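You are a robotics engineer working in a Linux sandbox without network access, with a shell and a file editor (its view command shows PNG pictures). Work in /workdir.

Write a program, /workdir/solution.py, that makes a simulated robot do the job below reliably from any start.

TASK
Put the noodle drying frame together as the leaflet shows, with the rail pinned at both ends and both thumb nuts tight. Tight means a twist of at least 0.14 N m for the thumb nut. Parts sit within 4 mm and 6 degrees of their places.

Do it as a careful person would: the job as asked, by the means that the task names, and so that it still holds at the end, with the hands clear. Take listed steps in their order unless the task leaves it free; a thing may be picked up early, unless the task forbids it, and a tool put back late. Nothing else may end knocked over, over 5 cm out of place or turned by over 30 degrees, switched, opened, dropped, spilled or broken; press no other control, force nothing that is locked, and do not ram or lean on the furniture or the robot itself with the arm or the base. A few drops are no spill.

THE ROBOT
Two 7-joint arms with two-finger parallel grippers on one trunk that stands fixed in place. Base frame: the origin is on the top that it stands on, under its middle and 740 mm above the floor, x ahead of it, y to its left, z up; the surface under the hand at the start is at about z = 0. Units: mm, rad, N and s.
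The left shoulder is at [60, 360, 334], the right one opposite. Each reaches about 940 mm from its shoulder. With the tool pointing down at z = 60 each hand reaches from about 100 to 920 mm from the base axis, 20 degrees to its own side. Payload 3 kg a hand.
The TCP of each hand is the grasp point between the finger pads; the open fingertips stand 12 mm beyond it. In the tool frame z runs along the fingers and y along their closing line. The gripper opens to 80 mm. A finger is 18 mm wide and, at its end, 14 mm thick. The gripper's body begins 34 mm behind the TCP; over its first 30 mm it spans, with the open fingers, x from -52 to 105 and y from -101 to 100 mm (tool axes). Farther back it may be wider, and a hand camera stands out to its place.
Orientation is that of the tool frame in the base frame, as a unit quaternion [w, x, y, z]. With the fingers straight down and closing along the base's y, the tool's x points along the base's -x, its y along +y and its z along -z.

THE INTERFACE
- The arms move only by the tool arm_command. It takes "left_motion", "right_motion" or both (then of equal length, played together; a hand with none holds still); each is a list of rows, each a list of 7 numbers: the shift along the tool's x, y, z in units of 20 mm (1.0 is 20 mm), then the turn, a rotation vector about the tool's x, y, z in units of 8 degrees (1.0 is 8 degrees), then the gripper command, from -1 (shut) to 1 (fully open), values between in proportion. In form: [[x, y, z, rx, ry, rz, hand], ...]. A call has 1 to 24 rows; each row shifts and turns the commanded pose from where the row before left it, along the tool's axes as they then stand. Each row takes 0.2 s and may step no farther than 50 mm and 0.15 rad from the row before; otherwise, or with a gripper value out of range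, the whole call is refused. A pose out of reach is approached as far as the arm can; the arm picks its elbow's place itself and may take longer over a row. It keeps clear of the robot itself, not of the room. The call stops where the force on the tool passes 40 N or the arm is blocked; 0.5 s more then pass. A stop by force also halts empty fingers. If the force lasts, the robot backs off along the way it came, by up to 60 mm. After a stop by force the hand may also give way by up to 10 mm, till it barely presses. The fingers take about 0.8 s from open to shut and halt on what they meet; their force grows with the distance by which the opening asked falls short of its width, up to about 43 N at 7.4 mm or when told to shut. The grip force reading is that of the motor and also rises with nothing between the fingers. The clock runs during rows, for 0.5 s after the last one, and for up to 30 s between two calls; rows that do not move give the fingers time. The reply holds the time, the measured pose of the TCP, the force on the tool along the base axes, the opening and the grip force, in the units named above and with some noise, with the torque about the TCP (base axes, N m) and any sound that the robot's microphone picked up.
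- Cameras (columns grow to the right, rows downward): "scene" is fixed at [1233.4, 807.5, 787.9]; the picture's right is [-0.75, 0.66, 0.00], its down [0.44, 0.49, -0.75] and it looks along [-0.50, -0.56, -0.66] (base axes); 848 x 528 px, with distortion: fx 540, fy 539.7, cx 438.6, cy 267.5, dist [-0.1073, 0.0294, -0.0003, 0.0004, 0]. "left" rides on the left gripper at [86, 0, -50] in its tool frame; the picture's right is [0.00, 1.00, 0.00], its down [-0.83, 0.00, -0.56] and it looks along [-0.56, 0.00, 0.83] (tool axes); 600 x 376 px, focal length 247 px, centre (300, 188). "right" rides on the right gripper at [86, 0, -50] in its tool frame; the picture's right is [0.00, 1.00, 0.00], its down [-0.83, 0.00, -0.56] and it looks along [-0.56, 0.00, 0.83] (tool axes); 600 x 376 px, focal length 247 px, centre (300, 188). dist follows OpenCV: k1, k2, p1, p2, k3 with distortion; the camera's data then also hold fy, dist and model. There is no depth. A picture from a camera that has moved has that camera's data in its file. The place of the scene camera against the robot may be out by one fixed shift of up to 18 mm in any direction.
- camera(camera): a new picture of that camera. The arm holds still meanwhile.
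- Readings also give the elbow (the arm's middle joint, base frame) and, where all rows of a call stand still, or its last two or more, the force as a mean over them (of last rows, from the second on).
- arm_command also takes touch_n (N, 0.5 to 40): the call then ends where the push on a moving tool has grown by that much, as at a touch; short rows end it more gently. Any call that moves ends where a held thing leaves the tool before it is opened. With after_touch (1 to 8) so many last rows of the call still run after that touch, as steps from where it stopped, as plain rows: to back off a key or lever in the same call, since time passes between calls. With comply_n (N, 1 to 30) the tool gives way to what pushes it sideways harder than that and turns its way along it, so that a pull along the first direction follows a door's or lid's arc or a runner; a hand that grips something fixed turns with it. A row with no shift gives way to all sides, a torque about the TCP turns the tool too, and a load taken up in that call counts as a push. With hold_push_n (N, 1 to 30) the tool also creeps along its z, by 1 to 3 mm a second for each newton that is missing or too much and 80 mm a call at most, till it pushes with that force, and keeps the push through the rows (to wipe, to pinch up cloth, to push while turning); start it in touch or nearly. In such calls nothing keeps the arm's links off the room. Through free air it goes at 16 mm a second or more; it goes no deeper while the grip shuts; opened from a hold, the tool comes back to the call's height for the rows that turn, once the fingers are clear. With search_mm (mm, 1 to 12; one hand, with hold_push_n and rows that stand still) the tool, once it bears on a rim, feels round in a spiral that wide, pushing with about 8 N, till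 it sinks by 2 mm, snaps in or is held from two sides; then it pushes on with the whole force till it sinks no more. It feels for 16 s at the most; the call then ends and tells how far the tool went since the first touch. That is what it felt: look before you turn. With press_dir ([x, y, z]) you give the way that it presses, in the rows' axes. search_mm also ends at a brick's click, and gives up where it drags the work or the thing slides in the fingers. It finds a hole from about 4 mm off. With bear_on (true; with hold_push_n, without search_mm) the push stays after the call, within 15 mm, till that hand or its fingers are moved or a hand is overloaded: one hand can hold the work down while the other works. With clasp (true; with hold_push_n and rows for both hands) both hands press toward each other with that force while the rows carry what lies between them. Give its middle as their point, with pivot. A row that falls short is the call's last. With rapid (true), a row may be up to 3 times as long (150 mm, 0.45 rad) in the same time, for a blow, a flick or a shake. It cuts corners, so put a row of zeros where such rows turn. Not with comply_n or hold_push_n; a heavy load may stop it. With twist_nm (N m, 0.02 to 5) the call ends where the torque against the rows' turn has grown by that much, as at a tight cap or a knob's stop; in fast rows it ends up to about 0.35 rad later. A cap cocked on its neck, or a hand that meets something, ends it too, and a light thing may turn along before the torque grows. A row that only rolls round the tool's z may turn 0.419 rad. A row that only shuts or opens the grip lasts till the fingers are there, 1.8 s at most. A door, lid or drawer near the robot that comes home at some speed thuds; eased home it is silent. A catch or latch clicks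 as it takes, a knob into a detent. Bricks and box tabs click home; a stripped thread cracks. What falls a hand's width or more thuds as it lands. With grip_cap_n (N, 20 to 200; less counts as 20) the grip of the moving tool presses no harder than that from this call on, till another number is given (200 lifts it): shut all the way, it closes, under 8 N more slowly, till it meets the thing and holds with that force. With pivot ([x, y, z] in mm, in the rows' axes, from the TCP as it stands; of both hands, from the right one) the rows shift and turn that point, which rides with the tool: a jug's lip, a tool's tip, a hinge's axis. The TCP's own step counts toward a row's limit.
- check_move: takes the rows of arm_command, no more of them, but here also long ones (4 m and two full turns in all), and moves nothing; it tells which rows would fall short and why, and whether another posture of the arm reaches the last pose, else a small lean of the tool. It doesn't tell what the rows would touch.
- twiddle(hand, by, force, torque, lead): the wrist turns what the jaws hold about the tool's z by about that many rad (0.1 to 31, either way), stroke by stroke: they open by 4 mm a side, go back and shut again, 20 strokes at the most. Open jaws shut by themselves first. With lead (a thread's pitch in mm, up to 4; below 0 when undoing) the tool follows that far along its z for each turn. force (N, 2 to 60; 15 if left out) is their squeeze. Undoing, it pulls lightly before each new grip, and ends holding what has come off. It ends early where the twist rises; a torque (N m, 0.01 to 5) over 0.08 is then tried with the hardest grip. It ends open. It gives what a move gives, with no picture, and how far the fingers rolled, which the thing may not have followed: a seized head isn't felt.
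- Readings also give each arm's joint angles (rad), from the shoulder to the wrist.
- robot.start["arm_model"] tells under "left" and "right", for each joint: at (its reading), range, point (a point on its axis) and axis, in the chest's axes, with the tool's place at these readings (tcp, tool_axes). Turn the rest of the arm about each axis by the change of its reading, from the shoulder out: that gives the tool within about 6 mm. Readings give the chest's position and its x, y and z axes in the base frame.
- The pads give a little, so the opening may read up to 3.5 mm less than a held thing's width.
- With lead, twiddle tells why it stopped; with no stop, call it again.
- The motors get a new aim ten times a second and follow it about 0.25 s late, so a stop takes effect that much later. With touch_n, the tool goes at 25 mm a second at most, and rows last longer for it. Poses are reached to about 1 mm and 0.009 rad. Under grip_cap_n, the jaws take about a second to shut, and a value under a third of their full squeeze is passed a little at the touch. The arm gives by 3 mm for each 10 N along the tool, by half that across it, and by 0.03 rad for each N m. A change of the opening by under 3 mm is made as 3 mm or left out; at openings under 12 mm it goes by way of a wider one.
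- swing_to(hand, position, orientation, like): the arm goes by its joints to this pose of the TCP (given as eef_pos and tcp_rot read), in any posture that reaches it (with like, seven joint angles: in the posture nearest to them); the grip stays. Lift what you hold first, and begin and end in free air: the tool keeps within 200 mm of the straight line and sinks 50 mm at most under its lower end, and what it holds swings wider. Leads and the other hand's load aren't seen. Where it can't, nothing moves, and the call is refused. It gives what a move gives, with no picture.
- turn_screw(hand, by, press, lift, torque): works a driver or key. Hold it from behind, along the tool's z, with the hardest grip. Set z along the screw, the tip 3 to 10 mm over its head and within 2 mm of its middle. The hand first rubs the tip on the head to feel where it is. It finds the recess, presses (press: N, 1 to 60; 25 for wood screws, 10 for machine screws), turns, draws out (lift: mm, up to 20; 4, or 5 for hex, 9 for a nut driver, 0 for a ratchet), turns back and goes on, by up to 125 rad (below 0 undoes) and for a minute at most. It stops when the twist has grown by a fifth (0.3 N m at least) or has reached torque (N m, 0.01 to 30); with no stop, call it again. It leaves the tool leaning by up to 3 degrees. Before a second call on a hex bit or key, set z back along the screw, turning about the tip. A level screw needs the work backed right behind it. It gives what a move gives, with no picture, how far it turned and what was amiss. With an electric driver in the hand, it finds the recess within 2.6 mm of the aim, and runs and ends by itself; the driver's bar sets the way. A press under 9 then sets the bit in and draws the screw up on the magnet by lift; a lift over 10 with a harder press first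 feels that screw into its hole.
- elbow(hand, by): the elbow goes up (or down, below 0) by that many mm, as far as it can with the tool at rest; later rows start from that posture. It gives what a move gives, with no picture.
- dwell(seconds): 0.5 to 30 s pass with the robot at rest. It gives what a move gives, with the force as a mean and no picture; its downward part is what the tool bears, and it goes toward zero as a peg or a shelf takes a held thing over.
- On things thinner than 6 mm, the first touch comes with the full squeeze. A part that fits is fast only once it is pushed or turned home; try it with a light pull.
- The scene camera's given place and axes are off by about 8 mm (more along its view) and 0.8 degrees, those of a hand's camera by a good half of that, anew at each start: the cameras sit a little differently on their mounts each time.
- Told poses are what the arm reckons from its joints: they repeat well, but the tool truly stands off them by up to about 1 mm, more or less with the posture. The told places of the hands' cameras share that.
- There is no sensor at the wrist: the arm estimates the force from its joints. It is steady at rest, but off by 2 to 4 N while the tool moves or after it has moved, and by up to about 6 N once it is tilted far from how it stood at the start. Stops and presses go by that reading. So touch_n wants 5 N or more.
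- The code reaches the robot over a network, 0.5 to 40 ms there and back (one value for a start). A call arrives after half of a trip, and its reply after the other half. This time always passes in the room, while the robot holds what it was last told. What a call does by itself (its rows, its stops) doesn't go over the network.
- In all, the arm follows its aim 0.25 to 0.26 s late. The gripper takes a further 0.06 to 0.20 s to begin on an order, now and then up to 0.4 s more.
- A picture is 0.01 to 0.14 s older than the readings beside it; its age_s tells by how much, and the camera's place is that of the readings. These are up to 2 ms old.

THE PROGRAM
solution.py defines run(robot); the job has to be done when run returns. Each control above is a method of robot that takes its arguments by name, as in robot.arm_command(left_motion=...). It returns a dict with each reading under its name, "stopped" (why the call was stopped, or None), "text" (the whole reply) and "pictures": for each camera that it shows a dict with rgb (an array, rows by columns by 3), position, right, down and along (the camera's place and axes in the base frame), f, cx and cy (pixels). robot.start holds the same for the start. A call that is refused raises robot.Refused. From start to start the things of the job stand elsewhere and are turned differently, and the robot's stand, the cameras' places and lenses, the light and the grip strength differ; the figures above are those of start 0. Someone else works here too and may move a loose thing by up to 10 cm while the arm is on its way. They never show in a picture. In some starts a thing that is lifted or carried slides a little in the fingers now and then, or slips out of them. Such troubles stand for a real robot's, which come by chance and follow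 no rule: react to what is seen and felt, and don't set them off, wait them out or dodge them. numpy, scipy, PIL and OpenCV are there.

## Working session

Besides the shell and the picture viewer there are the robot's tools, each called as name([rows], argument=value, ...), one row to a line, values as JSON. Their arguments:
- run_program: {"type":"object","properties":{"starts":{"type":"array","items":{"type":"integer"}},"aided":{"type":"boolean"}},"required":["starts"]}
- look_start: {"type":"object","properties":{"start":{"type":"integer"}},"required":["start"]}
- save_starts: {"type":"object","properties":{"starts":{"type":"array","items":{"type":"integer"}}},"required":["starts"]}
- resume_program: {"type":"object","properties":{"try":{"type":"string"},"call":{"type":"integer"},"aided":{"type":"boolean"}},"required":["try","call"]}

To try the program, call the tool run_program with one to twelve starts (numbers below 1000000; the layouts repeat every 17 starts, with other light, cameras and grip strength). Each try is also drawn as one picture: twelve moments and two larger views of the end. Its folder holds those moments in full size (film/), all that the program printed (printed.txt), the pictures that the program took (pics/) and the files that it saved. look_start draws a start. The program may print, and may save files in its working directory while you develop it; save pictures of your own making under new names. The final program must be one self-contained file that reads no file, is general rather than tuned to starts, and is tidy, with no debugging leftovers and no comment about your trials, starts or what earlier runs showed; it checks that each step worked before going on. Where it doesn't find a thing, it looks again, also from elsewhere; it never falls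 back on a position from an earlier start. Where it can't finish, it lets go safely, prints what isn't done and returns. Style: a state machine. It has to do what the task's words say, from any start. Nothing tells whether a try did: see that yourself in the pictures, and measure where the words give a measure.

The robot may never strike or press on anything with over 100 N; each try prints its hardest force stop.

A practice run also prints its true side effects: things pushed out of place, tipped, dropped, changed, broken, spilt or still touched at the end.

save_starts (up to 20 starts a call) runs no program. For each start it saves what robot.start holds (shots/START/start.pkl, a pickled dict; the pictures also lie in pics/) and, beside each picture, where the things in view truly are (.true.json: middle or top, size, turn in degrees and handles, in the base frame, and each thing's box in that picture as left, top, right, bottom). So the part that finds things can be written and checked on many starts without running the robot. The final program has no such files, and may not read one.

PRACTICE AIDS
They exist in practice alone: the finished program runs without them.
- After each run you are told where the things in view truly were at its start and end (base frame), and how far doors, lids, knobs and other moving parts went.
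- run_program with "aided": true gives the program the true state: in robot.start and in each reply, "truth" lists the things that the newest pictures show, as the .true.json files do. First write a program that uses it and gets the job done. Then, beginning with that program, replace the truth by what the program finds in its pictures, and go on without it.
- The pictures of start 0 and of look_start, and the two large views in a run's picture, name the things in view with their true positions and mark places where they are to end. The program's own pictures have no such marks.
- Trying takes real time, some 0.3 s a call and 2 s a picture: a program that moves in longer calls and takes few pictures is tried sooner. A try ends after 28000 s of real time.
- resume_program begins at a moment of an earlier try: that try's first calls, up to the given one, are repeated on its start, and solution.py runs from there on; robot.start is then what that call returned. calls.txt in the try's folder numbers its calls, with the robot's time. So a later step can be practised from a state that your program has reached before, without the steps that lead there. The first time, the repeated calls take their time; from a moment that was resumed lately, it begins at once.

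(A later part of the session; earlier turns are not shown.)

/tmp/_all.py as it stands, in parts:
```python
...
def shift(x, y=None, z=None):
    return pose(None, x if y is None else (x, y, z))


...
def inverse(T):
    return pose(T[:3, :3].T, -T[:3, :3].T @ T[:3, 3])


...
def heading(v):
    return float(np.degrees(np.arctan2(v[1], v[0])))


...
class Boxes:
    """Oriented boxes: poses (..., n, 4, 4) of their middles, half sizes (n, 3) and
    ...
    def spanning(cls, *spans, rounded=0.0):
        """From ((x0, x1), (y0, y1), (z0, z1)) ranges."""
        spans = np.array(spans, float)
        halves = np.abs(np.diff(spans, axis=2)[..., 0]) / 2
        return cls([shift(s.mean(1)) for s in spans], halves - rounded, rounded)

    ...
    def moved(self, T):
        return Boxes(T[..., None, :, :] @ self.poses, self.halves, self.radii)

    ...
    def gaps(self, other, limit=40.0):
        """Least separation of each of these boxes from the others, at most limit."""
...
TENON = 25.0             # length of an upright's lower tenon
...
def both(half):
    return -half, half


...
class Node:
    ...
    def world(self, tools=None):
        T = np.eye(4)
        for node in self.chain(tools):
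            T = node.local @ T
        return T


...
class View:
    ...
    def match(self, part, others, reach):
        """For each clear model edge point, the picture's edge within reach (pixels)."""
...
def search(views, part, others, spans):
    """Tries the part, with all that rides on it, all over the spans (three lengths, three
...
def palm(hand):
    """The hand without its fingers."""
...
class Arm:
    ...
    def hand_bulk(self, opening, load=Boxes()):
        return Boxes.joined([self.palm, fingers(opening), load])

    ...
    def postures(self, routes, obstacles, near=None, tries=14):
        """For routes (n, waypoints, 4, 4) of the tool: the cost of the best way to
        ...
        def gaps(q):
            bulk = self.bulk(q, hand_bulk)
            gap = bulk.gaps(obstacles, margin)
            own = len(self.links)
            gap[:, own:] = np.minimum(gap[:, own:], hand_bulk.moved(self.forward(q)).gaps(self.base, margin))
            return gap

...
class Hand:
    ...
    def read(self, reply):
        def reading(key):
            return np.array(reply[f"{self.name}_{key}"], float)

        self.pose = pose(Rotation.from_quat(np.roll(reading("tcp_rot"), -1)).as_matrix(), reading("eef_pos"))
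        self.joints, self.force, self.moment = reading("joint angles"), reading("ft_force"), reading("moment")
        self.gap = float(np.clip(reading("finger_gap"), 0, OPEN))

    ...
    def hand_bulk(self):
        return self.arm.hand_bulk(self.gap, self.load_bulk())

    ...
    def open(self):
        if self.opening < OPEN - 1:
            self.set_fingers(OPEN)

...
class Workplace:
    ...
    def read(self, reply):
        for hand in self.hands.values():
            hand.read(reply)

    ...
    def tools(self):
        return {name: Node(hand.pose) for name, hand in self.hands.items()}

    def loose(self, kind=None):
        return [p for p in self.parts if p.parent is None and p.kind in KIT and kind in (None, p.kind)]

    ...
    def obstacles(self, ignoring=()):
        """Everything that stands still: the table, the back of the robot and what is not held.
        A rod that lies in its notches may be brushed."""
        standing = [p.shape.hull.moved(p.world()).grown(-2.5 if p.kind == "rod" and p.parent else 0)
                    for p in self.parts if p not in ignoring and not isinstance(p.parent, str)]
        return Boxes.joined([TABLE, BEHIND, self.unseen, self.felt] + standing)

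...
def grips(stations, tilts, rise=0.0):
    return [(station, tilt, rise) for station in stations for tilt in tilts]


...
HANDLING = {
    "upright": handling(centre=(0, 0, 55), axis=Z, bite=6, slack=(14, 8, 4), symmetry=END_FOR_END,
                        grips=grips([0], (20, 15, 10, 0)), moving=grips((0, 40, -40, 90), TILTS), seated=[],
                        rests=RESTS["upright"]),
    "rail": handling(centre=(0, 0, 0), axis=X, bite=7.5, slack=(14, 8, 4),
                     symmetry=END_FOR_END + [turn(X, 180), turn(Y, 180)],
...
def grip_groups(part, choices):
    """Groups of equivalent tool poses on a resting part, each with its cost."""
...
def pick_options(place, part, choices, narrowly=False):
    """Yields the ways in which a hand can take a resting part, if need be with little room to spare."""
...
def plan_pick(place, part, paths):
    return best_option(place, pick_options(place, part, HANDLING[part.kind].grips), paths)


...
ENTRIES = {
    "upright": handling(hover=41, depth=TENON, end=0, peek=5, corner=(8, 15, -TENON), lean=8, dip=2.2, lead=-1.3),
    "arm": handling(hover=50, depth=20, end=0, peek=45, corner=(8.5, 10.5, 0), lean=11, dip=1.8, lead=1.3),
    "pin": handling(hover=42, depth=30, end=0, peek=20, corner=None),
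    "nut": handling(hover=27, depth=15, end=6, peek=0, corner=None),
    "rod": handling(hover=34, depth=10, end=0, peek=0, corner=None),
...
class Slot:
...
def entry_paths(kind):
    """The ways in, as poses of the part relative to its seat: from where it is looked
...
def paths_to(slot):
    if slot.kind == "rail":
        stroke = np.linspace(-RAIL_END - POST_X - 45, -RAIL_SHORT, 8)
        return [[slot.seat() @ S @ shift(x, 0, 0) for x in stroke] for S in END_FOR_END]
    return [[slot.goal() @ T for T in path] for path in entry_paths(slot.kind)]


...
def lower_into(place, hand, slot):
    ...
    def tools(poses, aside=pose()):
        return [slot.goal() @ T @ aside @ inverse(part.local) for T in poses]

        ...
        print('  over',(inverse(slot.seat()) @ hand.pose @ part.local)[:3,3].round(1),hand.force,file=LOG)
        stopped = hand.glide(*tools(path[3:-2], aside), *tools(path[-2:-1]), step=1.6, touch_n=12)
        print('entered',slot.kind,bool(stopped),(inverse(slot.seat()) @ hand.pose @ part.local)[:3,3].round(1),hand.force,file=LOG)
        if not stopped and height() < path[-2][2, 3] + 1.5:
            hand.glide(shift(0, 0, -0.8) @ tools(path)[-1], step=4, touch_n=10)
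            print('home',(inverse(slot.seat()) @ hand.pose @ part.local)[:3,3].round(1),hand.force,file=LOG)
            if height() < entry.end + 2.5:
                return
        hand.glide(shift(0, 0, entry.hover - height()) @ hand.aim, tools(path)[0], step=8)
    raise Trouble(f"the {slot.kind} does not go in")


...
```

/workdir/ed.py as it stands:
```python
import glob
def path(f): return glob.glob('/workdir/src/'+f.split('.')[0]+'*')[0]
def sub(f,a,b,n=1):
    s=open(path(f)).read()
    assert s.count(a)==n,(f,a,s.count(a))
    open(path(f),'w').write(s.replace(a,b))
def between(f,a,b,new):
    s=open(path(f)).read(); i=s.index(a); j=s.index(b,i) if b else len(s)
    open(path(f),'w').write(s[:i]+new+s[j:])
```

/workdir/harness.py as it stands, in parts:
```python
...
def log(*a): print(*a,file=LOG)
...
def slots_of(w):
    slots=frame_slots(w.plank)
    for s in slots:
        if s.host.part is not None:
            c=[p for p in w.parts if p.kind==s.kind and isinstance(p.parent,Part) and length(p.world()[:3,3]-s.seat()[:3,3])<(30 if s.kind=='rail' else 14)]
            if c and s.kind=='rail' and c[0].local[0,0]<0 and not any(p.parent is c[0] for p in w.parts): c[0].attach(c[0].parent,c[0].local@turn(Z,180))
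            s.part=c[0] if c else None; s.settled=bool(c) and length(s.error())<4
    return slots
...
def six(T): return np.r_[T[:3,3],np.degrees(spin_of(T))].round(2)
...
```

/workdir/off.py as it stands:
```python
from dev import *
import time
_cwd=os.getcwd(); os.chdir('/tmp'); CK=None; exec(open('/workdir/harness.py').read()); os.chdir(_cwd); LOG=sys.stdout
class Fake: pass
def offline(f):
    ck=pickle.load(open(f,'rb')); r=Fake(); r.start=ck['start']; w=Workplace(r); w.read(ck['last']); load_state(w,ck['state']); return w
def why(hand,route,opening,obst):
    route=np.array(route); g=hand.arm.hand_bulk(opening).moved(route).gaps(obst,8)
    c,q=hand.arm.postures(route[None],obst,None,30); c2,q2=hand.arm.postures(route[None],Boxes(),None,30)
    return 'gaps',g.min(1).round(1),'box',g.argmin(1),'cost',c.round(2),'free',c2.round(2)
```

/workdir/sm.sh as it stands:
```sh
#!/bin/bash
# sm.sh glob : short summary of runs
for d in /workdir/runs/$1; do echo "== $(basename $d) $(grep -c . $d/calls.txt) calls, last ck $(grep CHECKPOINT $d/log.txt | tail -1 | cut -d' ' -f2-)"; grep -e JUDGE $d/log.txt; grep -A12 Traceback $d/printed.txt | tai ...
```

```bash
cd /workdir && ./sm.sh "034*" 150 9
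```

```text
== 034_start30 688 calls, last ck 15 call 672 cpu 231.3
JUDGE upright 1.1 1.9 | rail 1.1 | pin 2.1 1.8 | arm 1.0 1.8 | nut 1.0 1.8 | rod 2.8 0.4 1.2 0.4 1.1 0.7 t 1289.9
208:entered upright True [-2.6 -2.7 27.2] [ 1.6 -0.3 2. ]
468:SHIFTED rail [-22.17 -0.57 98.17 0.12 0.08 0.14] [-27.18 -0.58 98.13 0.25 0.02 0.15] 340 361
597:TROUBLE the pin cannot be brought to its place as it is held
622:TROUBLE the pin cannot be brought to its place as it is held
765:SHIFTED rail [-0.57 0.19 97.57 0.06 -0.05 -0.1 ] [ 0.86 0.03 97.31 -0.02 -0.11 -0.1 ] 702 717
1071:SHIFTED rail [-0.23 0.11 97.51 0.09 -0.05 -0.09] [ 1.32 0.07 97.52 0.11 -0.11 -0.09] 854 863
== 034_start34 728 calls, last ck 15 call 663 cpu 202.4
JUDGE upright 1.2 1.7 | rail 1.5 | pin 0.8 1.7 | arm 1.4 1.6 | nut 1.1 1.6 | rod 0.4 0.8 1.2 1.1 0.7 1.4 t 1357.6
283:entered upright True [-4.9 -3.9 27.4] [-4.6 -1.5 6. ]
295:SLID [-48.02 1.26 27.18 0.28 109.71 -0.71] [-48.69 0.66 25.19 0.02 107.93 -0.19] 0.6862479320460118 0.9488541911486351
301:entered upright True [-2.5 -4.1 27.9] [-2. -2.3 0.2]
313:entered upright True [-5.8 -4. 28. ] [-4.5 -3.3 5.3]
319:SLID [-48.72 1.71 25.16 0.46 107.62 -0.94] [-49.43 0.92 22.73 0.34 105.37 -0.29] 0.6678073369140101 0.9399944542111446
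325:entered upright True [-1.1 -3.6 28.1] [-2.2 -2. 0.6]
337:entered upright True [-4.5 -4.8 28.1] [-3.6 -2.5 4.7]
343:SLID [-49.35 1.65 22.16 0.87 104.61 -0.82] [-50.07 1.14 21.07 0.56 103.59 -0.37] 0.7997941530309001 0.9491333769682574
361:SHIFTED upright [115.47 -0.23 28.89 -1.03 1.35 0.59] [115.69 0.23 28.83 0.1 -0.15 0.81] 607 776
== 034_start38 862 calls, last ck 15 call 792 cpu 254.1
JUDGE upright 1.5 1.8 | rail 0.5 | pin 1.1 0.9 | arm 1.4 1.8 | nut 1.4 1.8 | rod 1.5 0.7 0.7 0.4 1.6 2.7 t 1614.5
112:LOOSE rod [ 424.81 -570.84 15.97 -0. 0. 1.32] [ 430.81 -566.84 15.97 -0. 0. 1.32]
144:LOOSE rod [ 424.19 -530.69 16. -0. 0. 1.31] [ 426.19 -526.69 16. -0. 0. 1.31]
227:TROUBLE the upright has slipped out of the fingers
266:SEEK 534.8847960626381 211.49438605430456 [('nut', [480.0, -634.0, 0.0, 0.0, 0.0, 0.0], 0.92), ('upright', [536.63, 211.21, 8.02, 125.89, 3.03, -1
386:entered upright True [ 3.8 -3.4 27. ] [-2.5 -5.7 2.2]
397:SLID [ -49.14 -0.19 27.72 -146.35 -0.27 -104.47] [ -49.12 -0.27 27.63 -146.3 -0.33 -104.5 ] 0.8125886285765412 0.9745391124587309
403:entered upright True [ 3.4 -4.2 28.1] [-0.3 -3.9 -1.2]
658:SHIFTED rail [-22.46 -0.42 97.92 0.14 -0.11 0.12] [-25.1 -0.47 97.9 0.15 -0.24 0.12] 518 527
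866:entered arm True [-0.7 -0.9 21.4] [ 0. 2.2 -0.3]
== 034_start48 736 calls, last ck 15 call 721 cpu 214.3
JUDGE upright 1.4 1.1 | rail 2.1 | pin 1.2 2.1 | arm 1.3 0.9 | nut 1.3 0.9 | rod 1.1 0.3 0.9 0.2 0.9 0.3 t 1306.1
118:TROUBLE the nut has slipped out of the fingers
142:GONE arm [617.67 662.62 0. 0. 0. 99.18]
154:SEEK 617.6742219967396 662.6193906990263 [('nut', [408.0, 662.0, 0.0, 0.0, 0.0, 0.0], 0.99), ('arm', [686.5, 622.11, 0.0, -0.0, 0.0, 99.17], 0.97)
163:SEEK 487.67422199673956 532.6193906990263 [('nut', [408.0, 662.0, 0.0, 0.0, 0.0, 0.0], 0.99), ('arm', [686.5, 622.11, 0.0, -0.0, 0.0, 99.17], 0.97
172:SEEK 487.67422199673956 792.6193906990263 [('nut', [408.0, 662.0, 0.0, 0.0, 0.0, 0.0], 0.99), ('arm', [686.5, 622.11, 0.0, -0.0, 0.0, 99.17], 0.97
187:SEEK 750 170 [('arm', [686.5, 622.11, 0.0, -0.0, 0.0, 99.17], 0.97), ('nut', [852.91, 59.69, 12.4, 42.28, 82.61, -42.28], 0.93)] []
217:entered upright True [-4. -1.7 25.3] [-0.7 0.9 1.3]
228:SLID [-48. -0.04 28.01 0.33 110.15 -0.31] [-49.7 0.15 24.67 0.26 106.92 -0.34] 0.3172377792759605 0.945716388004012
366:SLID [-123.4 2.14 66.75 -0.97 -153.95 0.07] [-117.09 -0.41 77.79 0.27 -149.12 -0.37] 0.622459362416739 0.9070051827657658
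== 034_start49 593 calls, last ck 15 call 577 cpu 170.6
JUDGE upright 1.5 1.5 | rail 1.1 | pin 2.0 2.7 | arm 1.4 1.4 | nut 1.4 1.4 | rod 0.9 1.6 1.1 1.9 1.6 1.4 t 1150.8
217:TROUBLE the hand met something over the rail
239:GONE rail [720.69 72.12 9.4 -0.05 0.02 89.54]
255:SEEK 720.6928582478581 72.12141794952467 [('nut', [826.94, -56.31, -0.0, 0.0, 0.0, -0.0], 0.98), ('rail', [686.64, 142.62, 9.99, 126.65, 127.91, 0
770:SHIFTED plank [567.89 75.73 0.37 -0. -0.01 82.48] [567.91 75.7 0.26 -0. -0.01 82.49] 375 533
771:SHIFTED rail [-1.62 0.56 97.97 -0.14 0.02 0.16] [-3.62 0.54 97.98 -0.13 0.03 0.22] 533 539
== 034_start50 757 calls, last ck 15 call 740 cpu 287.0
JUDGE upright 1.1 1.1 | rail 1.1 | pin 0.7 1.6 | arm 1.0 1.0 | nut 1.0 1.0 | rod 2.4 0.5 0.3 0.8 0.6 0.5 t 1482.9
97:TROUBLE the nut has slipped out of the fingers
141:SEEK 642.7438032708616 -36.837971252070965 [('nut', [836.24, 59.82, -0.0, 0.0, 0.0, -0.0], 0.97), ('nut', [632.38, -84.51, 16.0, -0.0, 180.0, -0.0
164:TROUBLE the nut has slipped out of the fingers
203:SEEK 836.3424732222666 59.25622514154716 [('nut', [632.38, -84.51, 16.0, -0.0, 180.0, -0.0], 0.96), ('nut', [836.28, 62.66, -0.0, -0.0, -0.0, -0.0
234:LOOSE nut [660. -50.27 16.07 80.18 80.18 -61.52] [656. -48.27 16.07 80.18 80.18 -61.52]
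235:GONE nut [656.67 -47.93 16.07 78.28 81.43 -60.07]
251:SEEK 656.6716530576384 -47.93437881144883 [('nut', [836.28, 62.66, -0.0, -0.0, -0.0, -0.0], 0.99), ('nut', [655.95, -38.53, -0.0, -0.0, -0.0, 0.0]
699:entered arm True [-0.7 -0.4 21.4] [2.1 0.3 0. ]
880:TROUBLE the nut has slipped out of the fingers
== 034_start52 706 calls, last ck 15 call 616 cpu 207.7
JUDGE upright 1.5 1.3 | rail 1.1 | pin 1.4 2.7 | arm 1.4 1.2 | nut 1.4 1.2 | rod 0.7 0.7 0.4 0.7 0.6 1.7 t 1309.7
141:LOOSE rod [ 586.12 -320.9 15.96 0. 0. 178.74] [ 584.12 -316.9 15.96 0. 0. 178.74]
557:TROUBLE the pin cannot be brought to its place as it is held
636:SLID [ -0.39 0.2 14.24 127.23 127.28 0.21] [ -0.76 0.17 14.29 -127.15 -127.15 -0.13] 0.5918275146483468 0.9432466093964155
731:SHIFTED upright [-115.62 0.18 28.03 -0.47 -0.12 -0.08] [-115.74 0.29 28.24 0.13 0.27 0.3 ] 565 657
827:SHIFTED plank [631.27 126.1 -0.81 -0.01 0.01 84.1 ] [630.94 125.95 -0.19 -0. -0.01 84.15] 375 601
868:SHIFTED rail [ 0.69 0.01 97.95 -0.06 0.04 0.11] [ 2.73 0.02 97.98 0.08 -0.05 0.1 ] 532 593
1003:SHIFTED rail [ 1.09 0.5 97.88 -0.31 0. 0.03] [ 3.09 0.5 97.84 -0.42 -0.02 0.02] 501 507
1047:SHIFTED rail [ 1.87 0.04 97.92 -0.41 0.03 0.12] [-2.13 0.08 97.92 -0.4 0.03 0.13] 551 567
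1187:ASTRAY rod [5.09 0.88 0.85]
== 034_start55 800 calls, last ck 15 call 785 cpu 250.8
JUDGE upright 1.8 0.6 | rail 1.1 | pin 1.2 1.4 | arm 1.4 0.4 | nut 1.8 0.4 | rod 0.7 0.8 0.9 0.7 1.6 0.8 t 1469.3
96:LOOSE nut [ 587.58 -214.02 -0. 0. 0. -0.04] [ 581.58 -214.02 -0. 0. 0. -0.04]
97:GONE nut [ 581.16 -213.86 -0. 0. 0. -0.04]
98:TROUBLE something has been moved
136:SEEK 581.1647037366004 -213.85546404376532 [('nut', [584.47, -148.04, 0.01, 0.0, 0.0, 0.0], 0.97), ('nut', [606.16, -313.44, -0.0, 0.0, 0.0, 0.0],
382:TROUBLE the rail has slipped out of the fingers
434:SEEK 408.5672264038779 -704.8716893489702 [('nut', [480.0, -634.0, 0.0, 0.0, 0.0, 0.0], 0.93), ('rail', [410.72, -704.53, 10.0, 180.0, -0.27, -0.0
477:SLID [-123.53 0.75 64.54 -0.17 -155.06 0.13] [-111.51 1.46 72.38 -0.27 -150.21 0.41] 0.38094990025117015 0.9565319633446782
598:SHIFTED plank [ 387.88 -124.11 -0.24 -0.02 0. 95.55] [ 386.5 -109.89 -0.66 -0.01 -0.02 95.67] 497 793
599:SHIFTED upright [-115.91 -0.31 28.04 0.07 0.29 0.13] [-115.92 -0.25 27.97 0.16 0. 0.45] 793 819
== 034_start56 645 calls, last ck 15 call 630 cpu 263.2
JUDGE upright 1.3 1.9 | rail 0.5 | pin 0.7 0.7 | arm 1.2 1.9 | nut 1.2 1.9 | rod 1.3 0.3 0.3 0.8 1.0 0.8 t 1275.0
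441:SHIFTED plank [593.67 133.08 -0.33 -0.01 0.02 103.81] [596.02 123.25 -0.19 -0.03 0.02 103.71] 488 614
442:SHIFTED upright [-115.76 -0.08 28.03 -0.33 1.47 -0.22] [-114.92 -0.49 27.97 -0.85 -1.34 0.17] 614 658
695:SHIFTED rail [ 0.27 0.26 97.92 0.07 0.03 0.02] [-1.73 0.37 97.91 0.09 0.06 0.04] 249 265
852:SHIFTED rail [ 2.01 0.03 97.78 0.05 -0.01 -0.07] [ 6.01 -0.04 97.64 0.07 -0.03 -0.09] 522 605
886:SHIFTED rail [ 2.38 0.32 97.79 0.25 -0.06 -0.13] [-0.07 0.36 97.79 0.54 -0.05 -0.11] 511 516
== 034_start57 785 calls, last ck 15 call 742 cpu 229.4
JUDGE upright 1.2 1.2 | rail 1.1 | pin 268.1 0.8 | arm 1.1 1.4 | nut 1.1 1.1 | rod 1.8 0.8 0.3 1.9 0.7 2.3 t 1486.4
249:entered upright True [-4.3 -4.6 27.1] [-2.9 1.1 5.8]
266:entered upright True [-3.3 -3.9 28. ] [-0.3 0.7 2.5]
279:entered upright True [-5.6 -4.1 27.4] [-4.9 -0.4 4.5]
285:SLID [-49.82 -0.21 25.89 0.14 108.35 -0.09] [-50.02 -0.01 22.15 0.61 105.2 -0.33] 0.4113152237518563 0.882140800271881
292:entered upright True [-2.8 -4.6 28.1] [-2.4 -0.3 2.6]
305:entered upright True [-3.5 -4.7 28.6] [-0.1 0.1 2.3]
715:entered arm True [ 1.4 0.4 23.2] [-0.1 1.1 0.8]
782:SLID [ 0.04 -0.32 15.53 126.71 -127.54 -0.23] [ 1.95 -0.56 14.49 126.92 -127.39 -0.51] 0.5500284644037658 0.6981446702516022
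788:entered arm True [ 0.3 -0.6 21.1] [-0.3 2.2 -1.1]
== 034_start63 332 calls, last ck 04 call 249 cpu 94.5
JUDGE upright 0.7 1.6 | rail 1.5 | pin 202.2 168.2 | arm 327.7 529.1 | nut 421.9 356.2 | rod 373.0 356.8 342.5 319.3 312.4 308.2 t 470.0
124:SLID [-48.35 -0.67 27.89 -0.06 110.2 0.22] [-52.4 -0.73 28.62 -0.01 108.96 0.25] 0.33798501148899734 0.946081638708513
370: heard: thud
371:TROUBLE the pin has slipped out of the fingers
402:SEEK 769.8624394424633 212.37638206155765 [('nut', [516.0, 662.0, 0.0, 0.0, 0.0, 0.0], 0.97), ('pin', [654.66, 130.28, 9.0, -57.98, 75.8, 57.98], 
454:TROUBLE no pin can be taken to its place
485:TROUBLE no pin can be taken to its place
506:TROUBLE no pin can be taken to its place
528:TROUBLE no pin can be taken to its place
550:TROUBLE no pin can be taken to its place
== 034_start64 599 calls, last ck 15 call 583 cpu 200.6
JUDGE upright 0.8 1.1 | rail 1.1 | pin 0.6 1.8 | arm 1.8 1.0 | nut 0.6 1.0 | rod 2.8 0.4 1.1 0.6 1.7 0.7 t 1196.4
791:SHIFTED plank [637.3 102.72 0.23 0.01 -0.01 80.87] [649.8 100.65 0.38 0.01 -0.01 86.94] 414 517
799:SHIFTED plank [649.33 100.56 0.57 0.01 -0. 86.61] [640.39 101.85 0.59 0.02 0. 82.61] 387 591
800:SHIFTED upright [-116. -0.14 27.99 2.07 -0.04 -0.11] [-115.99 -0.27 27.99 3.63 0.13 -0.19] 591 610
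```

```bash
cd /workdir && grep -E "inspect|ASTRAY|TROUBLE|REACH|FOUND" runs/034_start57/log.txt | tail -42 | cut -c1-130; grep -n -A3 "def judge" -A32 harness.py | head -60
```

```text
TROUBLE the rod does not sit in its place
STATE inspect
  inspect rod [-1.96  0.43  1.83  0.   -0.22 -0.06] 0.88 245 [0.93 1.  ]
  inspect rod [ 0.84  1.08  1.59  0.   -0.16  0.02] 0.89 245 [0.93 1.  ]
  inspect rod [-1.06  0.15 -1.34 -0.   -0.39  0.56] 0.7 176 [0.84 0.98]
  inspect rod [ 2.08  0.78 -0.18 -0.   -0.28 -0.18] 0.78 195 [0.91 0.99]
  inspect nut [-0.03 -0.04  0.79  0.02 -0.01 -0.  ] 0.74 23 [0.94 0.62]
  inspect nut [ 0.11  0.04  0.42 -0.05 -0.01  0.  ] 0.79 44 [0.96 0.62]
  inspect arm [ 0.    0.17  0.24  0.13  0.5  -0.32] 0.79 178 [0.92 0.8 ]
  inspect arm [ 0.03 -0.3   0.23  0.08 -1.74 -0.07] 0.87 250 [0.89 0.79]
  inspect pin [-0.03 -0.01 -0.01  0.01 -0.07  0.  ] 0.92 6 [0.8 0.7]
  inspect pin [-0.06 -0.13 -0.02  0.21 -0.08 -0.  ] 0.76 4 [0.98 0.7 ]
ASTRAY rod [-1.96  0.43  1.83]
REACH rod left 1.3 [-1.94  0.11  2.16] [  0.03   0.     7.5  180.    -0.    -0.36]
STATE inspect
  inspect rod [ 0.04  0.65  1.62 -0.   -0.17  0.05] 0.92 248 [0.95 1.  ]
  inspect rod [-2.16  0.64  1.51  0.   -0.17  0.05] 0.92 254 [0.94 1.  ]
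  inspect rod [ 0.55  0.91  1.37  0.   -0.09  0.03] 0.89 244 [0.94 1.  ]
  inspect rod [-0.21  0.6   0.07  0.   -0.19  0.2 ] 0.72 179 [0.93 1.  ]
  inspect rod [-1.21  0.18 -0.25  0.    0.04  0.32] 0.78 199 [0.94 1.  ]
  inspect rod [ 2.28  0.58 -0.37 -0.   -0.01  0.14] 0.83 208 [0.93 1.  ]
  inspect nut [-0.04 -0.01  0.74 -0.02 -0.01  0.  ] 0.78 24 [0.96 0.61]
  inspect nut [ 0.1  -0.04  0.19  0.02 -0.03  0.  ] 0.85 37 [0.96 0.61]
  inspect arm [ 0.01  0.1   0.06  0.13  0.45 -0.41] 0.74 156 [0.91 0.72]
  inspect arm [-0.   -0.17  0.01  0.35 -1.71 -0.  ] 0.84 218 [0.85 0.71]
  inspect pin [-0.05 -0.02 -0.02  0.02 -0.09 -0.  ] 0.88 6 [0.81 0.7 ]
  inspect pin [-0.06 -0.09 -0.02  0.15 -0.09 -0.  ] 0.72 5 [0.98 0.7 ]
ASTRAY rod [-2.16  0.64  1.51]
REACH rod left 1.29 [-2.14  0.03  1.75] [   0.02   -0.      7.5  -180.     -0.      0.28]
STATE inspect
  inspect rod [1.88 0.37 1.56 0.   0.11 0.03] 0.91 266 [0.94 0.99]
  inspect rod [-1.17  0.57  2.09  0.    0.06  0.12] 0.96 273 [0.92 0.99]
  inspect rod [ 1.23  0.68  1.92  0.   -0.14  0.08] 0.95 246 [0.88 0.99]
  inspect rod [-0.03  0.89  0.72  0.   -0.    0.11] 0.86 224 [0.88 1.  ]
  inspect rod [-1.9   0.83 -0.2   0.   -0.24 -0.01] 0.9 246 [0.8 1. ]
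  inspect rod [ 0.97  0.84 -0.3   0.   -0.14  0.06] 0.92 241 [0.8 1. ]
  inspect nut [ 0.05  0.06  0.98 -0.04  0.02  0.  ] 0.92 16 [0.93 0.64]
  inspect nut [ 0.01  0.    0.15  0.   -0.01 -0.  ] 0.72 17 [0.93 0.6 ]
  inspect arm [-0.1   0.04  0.01  0.35  1.04 -0.75] 0.82 196 [0.93 0.7 ]
  inspect arm [ 0.    0.01 -0.04  0.12  0.24 -0.44] 0.8 170 [0.83 0.72]
  inspect pin [ 0.08 -0.04 -0.01  0.04  0.08 -0.  ] 0.98 9 [0.9 0.7]
  inspect pin [ 0.01 -0.01  0.    0.01  0.02  0.  ] 0.0 0 [0.74 0.18]
```

```bash
cd /workdir && sed -n '265,365p' runs/034_start34/log.txt | grep -vE "swing|SWING|camera|= v" | cut -c1-190
```

```text
#168 t=321.4 arm_c l [743.5, 423.3, 17.3] F[-2.8, -0.5, -0.8] gap 59.9 {'touch_n': 15, 'rows': 11} 
#169 t=322.7 arm_c l [743.5, 423.3, 17.3] F[-4.1, -0.8, 1.2] gap 45.9 {'rows': 2} 
#170 t=324.2 arm_c l [742.9, 423.3, 71.6] F[-2.0, -0.6, -1.3] gap 45.9 {'rows': 5} 
STATE join
  grip upright 1.0 93
  grip upright 0.92 86
  fit plank 1.00/34 upright 0.92/93
  aim inhand [-47.88   0.4   27.17  -0.26 110.     0.01] host [641.28 121.36   0.     0.     0.    84.16]
#176 t=330.2 arm_c l [663.5, 234.6, 114.6] F[-1.3, -2.3, -1.3] gap 45.9 {'rows': 6} 
  over [-2.6 -2.5 32.2] [-1.3 -2.3 -1.3]
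#177 t=333.1 arm_c l [663.2, 234.7, 109.9] F[-4.6, -1.5, 6.0] gap 45.9 {'touch_n': 12, 'rows': 22} STOP the force on the tool changed by a
entered upright True [-4.9 -3.9 27.4] [-4.6 -1.5  6. ]
#178 t=334.8 arm_c l [655.4, 250.8, 120.3] F[-1.3, -3.1, 0.2] gap 45.9 {'rows': 6} 
SLID [-48.02   1.26  27.18   0.28 109.71  -0.71] [-48.69   0.66  25.19   0.02 107.93  -0.19] 0.6862479320460118 0.9488541911486351
  fit plank 1.00/205 upright 0.95/238
  aim inhand [-48.69   0.78  25.14   0.08 107.9   -0.25] host [640.88 121.54   0.08  -0.04  -0.03  83.88]
#187 t=348.9 arm_c l [663.5, 235.1, 111.4] F[-1.5, -2.4, -0.8] gap 45.9 {'rows': 6} 
  over [-2.3 -3.5 29. ] [-1.5 -2.4 -0.8]
#188 t=350.3 arm_c l [664.4, 234.9, 110.3] F[-2.0, -2.3, 0.2] gap 45.9 {'touch_n': 12, 'rows': 22} STOP the force on the tool changed by a
entered upright True [-2.5 -4.1 27.9] [-2.  -2.3  0.2]
#189 t=352.2 arm_c l [655.2, 250.8, 123.8] F[-1.1, -2.2, -0.2] gap 45.9 {'rows': 7} 
  grip upright 0.93 220
  fit plank 1.00/171 upright 0.93/235
  aim inhand [-48.65   0.83  25.13   0.09 107.89  -0.28] host [641.26 121.83  -0.47  -0.03  -0.02  83.85]
#192 t=354.1 arm_c l [665.5, 234.9, 113.7] F[-1.5, -1.9, 0.1] gap 45.9 {'rows': 6} 
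  over [-2.6 -4.2 32. ] [-1.5 -1.9  0.1]
#193 t=356.6 arm_c l [665.1, 232.6, 109.7] F[-4.5, -3.3, 5.3] gap 45.9 {'touch_n': 12, 'rows': 22} STOP the force on the tool changed by a
entered upright True [-5.8 -4.  28. ] [-4.5 -3.3  5.3]
#194 t=358.3 arm_c l [656.5, 251.4, 119.6] F[-1.2, -3.5, 0.9] gap 45.9 {'rows': 6} 
SLID [-48.72   1.71  25.16   0.46 107.62  -0.94] [-49.43   0.92  22.73   0.34 105.37  -0.29] 0.6678073369140101 0.9399944542111446
  fit plank 1.00/171 upright 0.95/240
  aim inhand [-49.43   1.09  22.66   0.44 105.31  -0.37] host [642.12 121.24  -0.09  -0.04  -0.02  83.6 ]
#197 t=360.4 arm_c l [666.1, 235.7, 110.5] F[-2.0, -2.7, 1.1] gap 45.9 {'rows': 6} 
  over [-1.2 -4.1 28.7] [-2.  -2.7  1.1]
#198 t=361.9 arm_c l [665.7, 235.7, 109.9] F[-2.2, -2.0, 0.6] gap 45.9 {'touch_n': 12, 'rows': 22} STOP the force on the tool changed by a
entered upright True [-1.1 -3.6 28.1] [-2.2 -2.   0.6]
#199 t=363.8 arm_c l [657.6, 249.9, 122.8] F[-1.4, -3.7, 0.6] gap 45.9 {'rows': 7} 
  grip upright 0.96 229
  fit plank 1.00/171 upright 0.95/239
  aim inhand [-49.36   1.18  22.62   0.48 105.3   -0.38] host [641.88 122.07  -0.1   -0.03  -0.03  83.56]
#202 t=365.6 arm_c l [665.8, 236.0, 113.1] F[-1.6, -1.7, -0.3] gap 45.9 {'rows': 6} 
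  over [-1.5 -2.9 31.5] [-1.6 -1.7 -0.3]
#203 t=368.0 arm_c l [667.8, 233.2, 109.6] F[-3.6, -2.5, 4.7] gap 45.9 {'touch_n': 12, 'rows': 22} STOP the force on the tool changed by a
entered upright True [-4.5 -4.8 28.1] [-3.6 -2.5  4.7]
#204 t=369.9 arm_c l [657.3, 251.1, 119.7] F[-2.0, -3.0, -0.1] gap 45.9 {'rows': 7} 
SLID [-49.35   1.65  22.16   0.87 104.61  -0.82] [-50.07   1.14  21.07   0.56 103.59  -0.37] 0.7997941530309001 0.9491333769682574
  fit plank 1.00/170 upright 0.94/244
  aim inhand [-50.01   1.23  21.01   0.6  103.57  -0.41] host [641.99 121.87  -0.6   -0.03  -0.02  83.41]
#207 t=371.9 arm_c l [665.9, 233.7, 110.6] F[-1.8, -3.1, -0.6] gap 45.9 {'rows': 6} 
  over [-3.7 -3.7 29.5] [-1.8 -3.1 -0.6]
#208 t=376.9 arm_c l [658.3, 243.7, 93.9] F[-1.4, -4.3, 0.3] gap 45.9 {'touch_n': 12, 'rows': 22} 
entered upright False [-2.3 -2.5 13. ] [-1.4 -4.3  0.3]
#209 t=378.4 arm_c l [658.6, 243.7, 83.3] F[-1.8, -2.5, 3.1] gap 45.9 {'touch_n': 10, 'rows': 5} STOP the force on the tool changed by a
home [-2.  -2.7  2.4] [-1.8 -2.5  3.1]
#210 t=380.0 arm_c l [658.0, 244.4, 83.5] F[-1.6, -2.8, 1.1] gap 55.7 {'rows': 2} 
#211 t=381.5 arm_c l [662.9, 283.2, 92.1] F[-0.8, -3.7, 0.5] gap 55.7 {'rows': 5} 
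#212 t=382.6 arm_c l [662.8, 283.1, 92.2] F[-1.3, -4.4, 0.6] gap 79.8 {'rows': 2} 
SHIFTED upright [115.47  -0.23  28.89  -1.03   1.35   0.59] [115.69   0.23  28.83   0.1   -0.15   0.81] 607 776
  fit plank 0.98/416 upright 0.92/68,0.92/331
seated upright [-0.31  0.23  0.83  0.1  -0.15  0.81] host [644.23 120.58   0.37  -0.02  -0.07  82.98]
STATE choose
CHECKPOINT 02 call 215 cpu 112.6
```

```bash
cd /workdir && cat > t_.py <<'E'
import glob,re,numpy as np
from off import entry_paths,TENON
print(TENON,[T[:3,3].round(1) for T in entry_paths('upright')[0]])
rows=[]
for f in sorted(glob.glob('/workdir/runs/03[1-4]*/log.txt')+glob.glob('/workdir/runs/027*/log.txt')):
    L=open(f).read().split('\n'); cur=[]; over=None
    for l in L:
        num=lambda s:[float(x) for x in re.findall(r'-?\d+\.?\d*',s)]
        if l.startswith('  over'): over=num(l)
        if l.startswith('entered'): kind=l.split()[1]; cur.append((l.split()[2],over[:3],num(l)[:3]))
        if l.startswith('home'):
            if kind=='upright': rows.append((num(l)[2],len(cur),f[14:-8],cur[0][1],cur[0][2] if len(cur)>1 else ''))
            cur=[]
for r in sorted(rows):
    if r[1]>1: print(r)
z=np.array([r[0] for r in rows]); n=np.array([r[1] for r in rows]); oz=np.array([r[3][2] for r in rows])
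print(len(rows),'first ok',(n==1).sum(),np.percentile(z[n==1],[0,10,50,90,100]),np.percentile(oz[n==1],[0,10,50,90,100]))
E
python3 t_.py
```

```text
25.0 [array([ 5.,  0., 41.]), array([ 0.,  0., 41.]), array([-2.4, -2.4, 31.7]), array([-2.4, -2.4, 25.5]), array([-5. , -5. , 25.5]), array([-3.1, -3.1, 23.3]), array([-1.2, -1.2, 19.8]), array([-1. , -1. , 15.8]), array([-0.7, -0.7,  0. ])]
(0.4, 2, '033_start36', [-2.9, -2.3, 31.7], [-2.4, -2.7, 27.2])
(0.5, 2, '034_start48', [-2.6, -3.1, 31.2], [-4.0, -1.7, 25.3])
(0.8, 2, '034_start30', [-2.0, -2.6, 31.3], [-2.6, -2.7, 27.2])
(0.8, 4, '027_start9', [-2.2, -2.7, 31.8], [-1.6, -1.9, 26.0])
(1.3, 3, '034_start38', [1.9, -2.9, 32.1], [3.8, -3.4, 27.0])
(1.5, 4, '027_start4', [2.5, -2.4, 32.1], [4.6, -4.1, 27.0])
(2.1, 6, '034_start57', [-2.4, -2.5, 31.1], [-4.3, -4.6, 27.1])
(2.4, 6, '034_start34', [-2.6, -2.5, 32.2], [-4.9, -3.9, 27.4])
97 first ok 89 [-1.2  0.2  0.8  1.5  4.8] [31.  31.2 31.6 32.  32.5]
```

```bash
cd /workdir && cat > e_.py <<'E'
from ed import *
sub('i_','lean=8, dip=2.2, lead=-1.3','lean=11, dip=1.7, lead=-1.3')
sub('i_','''tools(path)[0], step=8)
    raise''','''tools(path)[0], step=8)
        hand.aim = hand.pose        # a stop under load leaves the commanded pose unknown
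    raise''')
E
python3 e_.py; cat > t_.py <<'E'
from off import *
import dev; dev.six=six
seen={}
for f in sorted(glob.glob('/workdir/runs/03[34]*/ck_00.pkl'),reverse=True):
    seen.setdefault(int(f.split('start')[1].split('/')[0])%17,f)
for L in sorted(seen)[int(sys.argv[1])::2]:
    f=seen[L]; out=[]
    for lean in (8,11):
        ENTRIES['upright'].lean=lean
        w=offline(f); slots=slots_of(w)
        out.append([[ (lambda p: round(float(p.cost),1) if p else None)(plan_pick(w,part,paths_to(s))) for s in slots[:2]] for part in w.loose('upright')])
    print(L,*out,flush=True)
E
(python3 t_.py 0 > /tmp/o1 2>&1 &) ; python3 t_.py 1 > /tmp/o2 2>&1; sleep 25; cat /tmp/o1 /tmp/o2
```

```text
0 [[0.4, 0.3], [0.4, 0.3]] [[0.4, 0.3], [0.4, 0.3]]
2 [[0.3, 0.3], [0.3, 0.3]] [[0.3, 0.3], [0.3, 0.3]]
4 [[2.4, 2.6], [1.4, 1.4]] [[2.4, 2.6], [1.4, 1.4]]
6 [[0.3, 0.2], [0.4, 0.3]] [[0.3, 0.2], [0.4, 0.3]]
8 [[0.4, 0.3], [0.3, 0.2]] [[0.4, 0.3], [0.3, 0.2]]
10 [[0.3, 0.2], [2.6, 2.5]] [[0.3, 0.2], [2.6, 2.5]]
12 [[0.4, 0.3], [0.3, 0.3]] [[0.4, 0.3], [0.3, 0.3]]
14 [[0.4, 0.3], [0.4, 0.3]] [[0.4, 0.3], [0.4, 0.3]]
16 [[0.3, 0.3], [0.3, 0.3]] [[0.3, 0.3], [0.3, 0.3]]
1 [[0.3, 0.3], [0.3, 0.3]] [[0.3, 0.3], [0.3, 0.3]]
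3 [[0.4, 0.4], [0.4, 0.3]] [[0.4, 0.4], [0.4, 0.3]]
5 [[0.4, 0.2], [0.5, 0.3]] [[0.4, 0.2], [0.5, 0.3]]
7 [[0.3, 0.2], [0.4, 0.3]] [[0.3, 0.2], [0.4, 0.3]]
9 [[0.4, 0.3], [0.4, 0.3]] [[0.4, 0.3], [0.4, 0.3]]
11 [[None, None], [0.4, 0.3]] [[None, None], [0.4, 0.3]]
13 [[0.4, 0.4], [0.3, 0.3]] [[0.4, 0.4], [0.3, 0.3]]
15 [[0.4, 0.3], [0.4, 0.4]] [[0.4, 0.3], [0.4, 0.4]]
```

```bash
cd /workdir && sed -n '345,460p' runs/034_start63/log.txt | grep -vE "SWING|camera" | cut -c1-210 | grep -v "^#.* swing" ; sed -n '362,372p' runs/034_start63/log.txt | cut -c1-200
```

```text
  fit plank 0.99/199 upright 0.94/128,0.96/39 rail 0.99/89
seated rail [ 0.    0.16  0.12  0.27  0.04 -0.05] host [572.83 166.81   0.06   0.01   0.    78.11]
STATE choose
PLAN pin left 1.02 [776.86 228.5   29.  ] [ -2.91   7.99  17.79 108.61 -76.05  62.71] False cpu 80.7
STATE pick
   = v066l
   = v067s
#199 t=286.0 arm_c l [772.8, 237.2, 91.4] F[-1.1, -1.1, 0.4] gap 32.0 {'rows': 4} 
#200 t=288.8 arm_c l [772.7, 238.3, 46.8] F[-0.2, -1.0, 0.8] gap 32.0 {'touch_n': 15, 'rows': 11} 
#201 t=290.1 arm_c l [772.7, 238.3, 46.8] F[-0.2, -1.1, 1.1] gap 16.4 {'rows': 2} 
#202 t=291.4 arm_c l [772.7, 238.3, 101.5] F[-1.5, 0.0, 0.2] gap 16.4 {'rows': 4} 
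STATE join
   = v068l
  grip pin 1.0 37
     heard: thud
TROUBLE the pin has slipped out of the fingers
STATE recover
#205 t=294.8 dwell r [330.2, -720.2, 379.9] F[-1.0, 1.5, 0.2] gap 80.0 {'seconds': 1} 
#206 t=297.2 arm_c l [764.9, 220.0, 205.3] F[-0.6, -1.3, -0.7] gap 0.0 {'touch_n': 20, 'rows': 5} 
STATE inspect
#210 t=303.4 arm_c l [578.7, 61.4, 373.8] F[-0.3, -1.1, -1.0] gap 79.6 {'rows': 2} 
   = v069l
   = v070l
   = v071s
  fit plank 1.00/190 upright 0.90/134,0.91/141 rail 0.95/195
  inspect rail [ 2.38  0.22  0.04  0.09  0.07 -0.01] 0.95 186 [0.97 0.82]
  inspect upright [-0.07 -0.02 -0.04  0.21 -0.14  0.01] 0.91 129 [0.95 0.88]
  inspect upright [ 0.15 -0.09 -0.01  0.02  0.36  0.01] 0.9 121 [0.96 0.89]
STATE choose
   = v072l
   = v073l
   = v074s
SEEK 769.8624394424633 212.37638206155765 [('nut', [516.0, 662.0, 0.0, 0.0, 0.0, 0.0], 0.97), ('pin', [654.66, 130.28, 9.0, -57.98, 75.8, 57.98], 0.93)] []
PLAN pin left 0.16 [856.21 273.26  29.01] [ -5.46   6.51  17.79 124.95 -58.27  72.14] False cpu 92.7
STATE pick
   = v075l
   = v076s
#226 t=325.4 arm_c l [851.3, 281.6, 91.7] F[-0.4, 0.1, 0.3] gap 31.6 {'rows': 4} 
#227 t=328.1 arm_c l [851.0, 281.6, 47.2] F[0.1, -0.8, 1.6] gap 31.6 {'touch_n': 15, 'rows': 11} 
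#228 t=330.0 arm_c l [851.0, 281.7, 47.2] F[0.1, -0.7, 1.7] gap 16.4 {'rows': 2} 
#229 t=331.3 arm_c l [850.8, 281.2, 101.1] F[-1.3, -0.9, -0.2] gap 16.4 {'rows': 4} 
STATE join
   = v077l
  grip pin 1.0 38
   = v078l
   = v079r
  grip pin 0.93 64
  fit plank 1.00/101 upright 1.00/12,0.91/242 rail 0.95/139 pin 0.93/70
  aim inhand [-10.17  -0.5   16.42   5.53 119.96   3.21] host [ 2.72  0.08 97.78 -0.57  0.13 -0.03]
#241 t=344.2 arm_c l [602.6, 306.1, 156.2] F[-0.5, -1.7, -0.3] gap 16.4 {'rows': 5} 
  over [-1.9 -0.1 33.2] [-0.5 -1.7 -0.3]
#242 t=346.5 arm_c l [603.3, 305.9, 145.0] F[-1.0, 0.0, -1.3] gap 16.4 {'touch_n': 12, 'rows': 9} 
entered pin False [-3.1 -0.7 22.6] [-1.   0.  -1.3]
#243 t=348.2 arm_c l [602.7, 305.5, 123.1] F[-2.1, 0.1, 5.1] gap 16.4 {'touch_n': 10, 'rows': 6} 
home [-3.6  0.   0.8] [-2.1  0.1  5.1]
#244 t=349.8 arm_c l [602.7, 305.6, 123.1] F[-0.9, -0.2, 0.9] gap 28.5 {'rows': 2} 
#245 t=351.3 arm_c l [612.3, 339.5, 141.5] F[-0.6, -1.9, -1.5] gap 28.5 {'rows': 5} 
#246 t=352.6 arm_c l [612.3, 339.4, 141.5] F[-0.6, -1.9, -1.6] gap 79.6 {'rows': 2} 
   = v080l
   = v081r
   = v082s
  fit plank 0.99/230 upright 0.92/34,0.92/250 rail 0.92/192 pin 0.97/41
seated pin [-0.31  0.15  0.04 -0.13 -0.26  0.  ] host [-0.66  0.17 97.94 -0.61  0.1   0.01]
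STATE choose
CHECKPOINT 04 call 249 cpu 94.5
TROUBLE no pin can be taken to its place
STATE recover
#250 t=355.4 dwell r [513.3, 267.5, 186.2] F[-0.4, 0.2, 1.1] gap 80.0 {'seconds': 1} 
#251 t=357.8 arm_c l [622.8, 372.0, 161.9] F[-1.3, -1.9, -0.1] gap 79.6 {'touch_n': 20, 'rows': 5} 
#252 t=360.8 arm_c r [514.5, 268.3, 226.7] F[-0.5, -0.2, 0.5] gap 80.0 {'touch_n': 20, 'rows': 5} 
STATE inspect
#200 t=288.8 arm_c l [772.7, 238.3, 46.8] F[-0.2, -1.0, 0.8] gap 32.0 {'touch_n': 15, 'rows': 11} 
#201 t=290.1 arm_c l [772.7, 238.3, 46.8] F[-0.2, -1.1, 1.1] gap 16.4 {'rows': 2} 
#202 t=291.4 arm_c l [772.7, 238.3, 101.5] F[-1.5, 0.0, 0.2] gap 16.4 {'rows': 4} 
STATE join
#203 camera left
   = v068l
  grip pin 1.0 37
#204 t=293.3 swing l [764.2, 219.3, 165.2] F[-1.1, -1.7, -0.7] gap 0.0 {'dq': 0.02} STOP the held thing left the tool; the 
     heard: thud
TROUBLE the pin has slipped out of the fingers
STATE recover
```

```bash
cd /workdir && cat > t_.py <<'E'
from off import *
import dev; dev.six=six
w=offline('/workdir/runs/034_start63/ck_04.pkl'); slots=slots_of(w)
for p in w.parts:
    if p.kind!='rod': print(p.kind,six(p.world()),p.parent is not None)
part=w.loose('pin')[0]; print('rel',six(inverse(w.plank.local)@part.local), (inverse(w.plank.local)@part.local)[:3,2])
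obst=w.obstacles([part]); own=part.shape.hull.moved(part.world()); pads=Boxes.spanning((both(9), both(4), (-6, 12)))
for ch in grips((8,5,0,-5,-10,-15,-20),(0,-20,20,-30,30,-40,40,-55)):
  for cost,tools in grip_groups(part,[ch]):
    T=tools[0]; out=[]
    for h in w.hands.values():
        routes=np.array([[shift(0,0,r)@T for r in (55,25,12,0)]])
        g=h.arm.hand_bulk(22).moved(routes).gaps(obst,20).min((0,1))
        c=h.arm.postures(routes,obst,None,14)[0][0] if g.min()>-3 else np.nan
        out.append('%s %.0f(%d) %.1f'%(h.name[0],g.min(),g.argmin(),c))
    if g.min()>-12: print(ch,round(heading(-T[:3,0])),out,'own %.1f pads %.1f'%(h.arm.palm.moved(T).gaps(own).min(),pads.moved(T).gaps(own).min()))
print(list(pick_options(w,part,HANDLING['pin'].moving)))
E
python3 t_.py
```

```text
leaflet [444.74 173.05   0.04  -0.01  -0.     1.71] False
plank [573.11 166.65   0.26  -0.01  -0.01  78.01] False
block [842.45 217.51   0.05   0.     0.    96.33] False
upright [549.08  53.28  28.25  -0.14   0.24  78.22] True
upright [597.1  279.47  28.38   0.06   0.08  78.21] True
rail [572.79 166.03  98.2   -0.59  -0.34  78.03] True
arm [700.37 714.57   0.     0.    -0.   139.36] False
arm [701.15 519.95  -0.01   0.01   0.    88.32] False
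pin [600.3  296.88 106.01  -0.51  -0.65  78.03] True
nut [824.66   0.01  -0.    -0.     0.     0.  ] False
nut [516. 662.   0.   0.   0.   0.] False
pin [654.66 130.28   9.   -57.98  75.8   57.98] False
rel [-18.64 -87.32   8.73   2.52  89.98  -2.5 ] [ 1.   -0.06 -0.  ]
[]
```

```bash
cd /workdir && cat > t_.py <<'E'
import glob,re
n=0
for f in sorted(glob.glob('/workdir/runs/0[23][0-9]*/log.txt')):
    L=open(f).read().split('\n')
    if int(f[14:17])<24: continue
    n+=any('STATE survey' in l for l in L[:3])
    for i,l in enumerate(L):
        if 'has slipped out' in l and l.startswith('TROUBLE'):
            kind=l.split()[2]
            k=max(j for j in range(i) if L[j].startswith('PLAN') or j==0)
            calls=[x for x in L[k:i] if re.match(r'#\d+ t=',x)]
            shut=[j for j,x in enumerate(calls) if 'touch_n\': 15' in x]
            after=calls[shut[0]+1:] if shut else calls
            t=[float(re.search(r't=([\d.]+)',x).group(1)) for x in after]
            pos=re.search(r'\[.*?\]',after[-1]).group(0)
            seek=[x for x in L[i:i+150] if x.startswith('SEEK') and x.endswith('[]')][:1]
            found=re.findall(r"\('%s', \[(.*?)\]"%kind,seek[0])[-1:] if seek else ''
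            print(f[14:-8],kind,'dt %.1f'%(t[-1]-t[0]),len(after),pos,'from',re.search(r'\[.*?\]',L[k]).group(0) if k else '','->',found and [round(float(x)) for x in found[0].split(',')[:3]])
print(n)
E
python3 t_.py
```

```text
024_start0 upright dt 7.1 6 [387.7, 618.7, 70.0] from [426.1 579.9   8. ] -> 
025_start7 nut dt 9.4 6 [789.9, 113.7, 71.6] from [790.81 114.12   0.  ] -> 
025_start7 nut dt 8.8 6 [789.2, 113.5, 71.0] from [790.51 113.39   0.  ] -> 
025_start7 nut dt 28.6 11 [438.2, 747.6, 60.8] from [790.51 113.39   0.  ] -> 
026_start0 arm dt 3.2 3 [714.8, 375.7, 266.5] from [656.24 549.29   0.02] -> [724, 359, 14]
026_start0 arm dt 1.3 2 [654.1, 641.7, 69.4] from [654.72 644.21   0.  ] -> [665, 632, 0]
026_start13 upright dt 1.3 2 [750.1, 411.2, 72.8] from [803.43 402.89   8.  ] -> [806, 397, 8]
026_start13 upright dt 1.6 2 [754.1, 407.9, 73.1] from [806.41 397.37   8.01] -> [808, 372, 8]
026_start13 upright dt 1.5 2 [435.9, -230.3, 72.6] from [ 438. -175.    8.] -> 
027_start0 pin dt 72.3 37 [437.0, 136.6, 176.9] from [480.  50.  29.] -> [574, -98, 9]
027_start18 nut dt 1.4 2 [800.8, 70.8, 74.2] from [800.93  70.65   0.01] -> [794, 74, 0]
027_start18 pin dt 4.3 3 [780.3, 132.8, 242.2] from [831.86 295.19  29.  ] -> [474, -71, 9]
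027_start20 arm dt 1.4 2 [735.7, 642.9, 65.8] from [736.89 645.83   0.  ] -> [744, 639, 0]
027_start20 arm dt 2.7 3 [751.3, 582.0, 110.5] from [744.46 638.98   0.  ] -> [753, 615, 0]
027_start20 arm dt 1.2 2 [753.6, 616.3, 70.1] from [752.77 615.31  -0.  ] -> [753, 615, 0]
027_start23 rod dt 25.0 11 [552.1, -383.2, 360.7] from [ 661.56 -198.17   16.06] -> [542, -384, 6]
027_start27 rail dt 1.7 2 [733.0, 109.2, 72.2] from [741.12 249.37   9.92] -> [742, 243, 10]
027_start27 pin dt 136.8 65 [485.7, 600.2, 172.1] from [872.08 312.18  29.01] -> [596, 474, 9]
028_start9 nut dt 3.1 3 [823.3, 130.6, 79.0] from [837.64  77.62  -0.01] -> 
032_start31 rail dt 1.3 2 [687.8, 1.8, 70.6] from [686.2  142.43  10.  ] -> [685, 143, 10]
032_start43 arm dt 1.4 2 [720.4, 565.7, 69.4] from [721.5  568.06  -0.  ] -> [722, 566, 0]
033_start46 upright dt 1.4 2 [726.0, 379.2, 72.6] from [782.55 383.5    8.04] -> [784, 381, 8]
034_start38 upright dt 1.5 2 [480.2, 208.9, 72.5] from [536.9  211.67   8.07] -> [537, 211, 8]
034_start48 nut dt 1.3 2 [849.2, 67.5, 68.0] from [849.59  67.74  -0.01] -> [853, 60, 12]
034_start50 nut dt 3.2 3 [642.7, -36.8, 65.8] from [722.38 -44.05   0.  ] -> [632, -85, 16]
034_start50 nut dt 1.2 2 [835.7, 59.3, 73.6] from [836.24  59.82  -0.  ] -> [836, 63, 0]
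034_start50 nut dt 3.9 3 [613.6, -253.0, 137.9] from [552. -58.   0.] -> [625, -269, 16]
034_start55 rail dt 1.5 2 [549.0, -704.6, 71.4] from [ 408. -706.   10.] -> [411, -705, 10]
034_start63 pin dt 3.2 3 [764.2, 219.3, 165.2] from [776.86 228.5   29.  ] -> [655, 130, 9]
73
```

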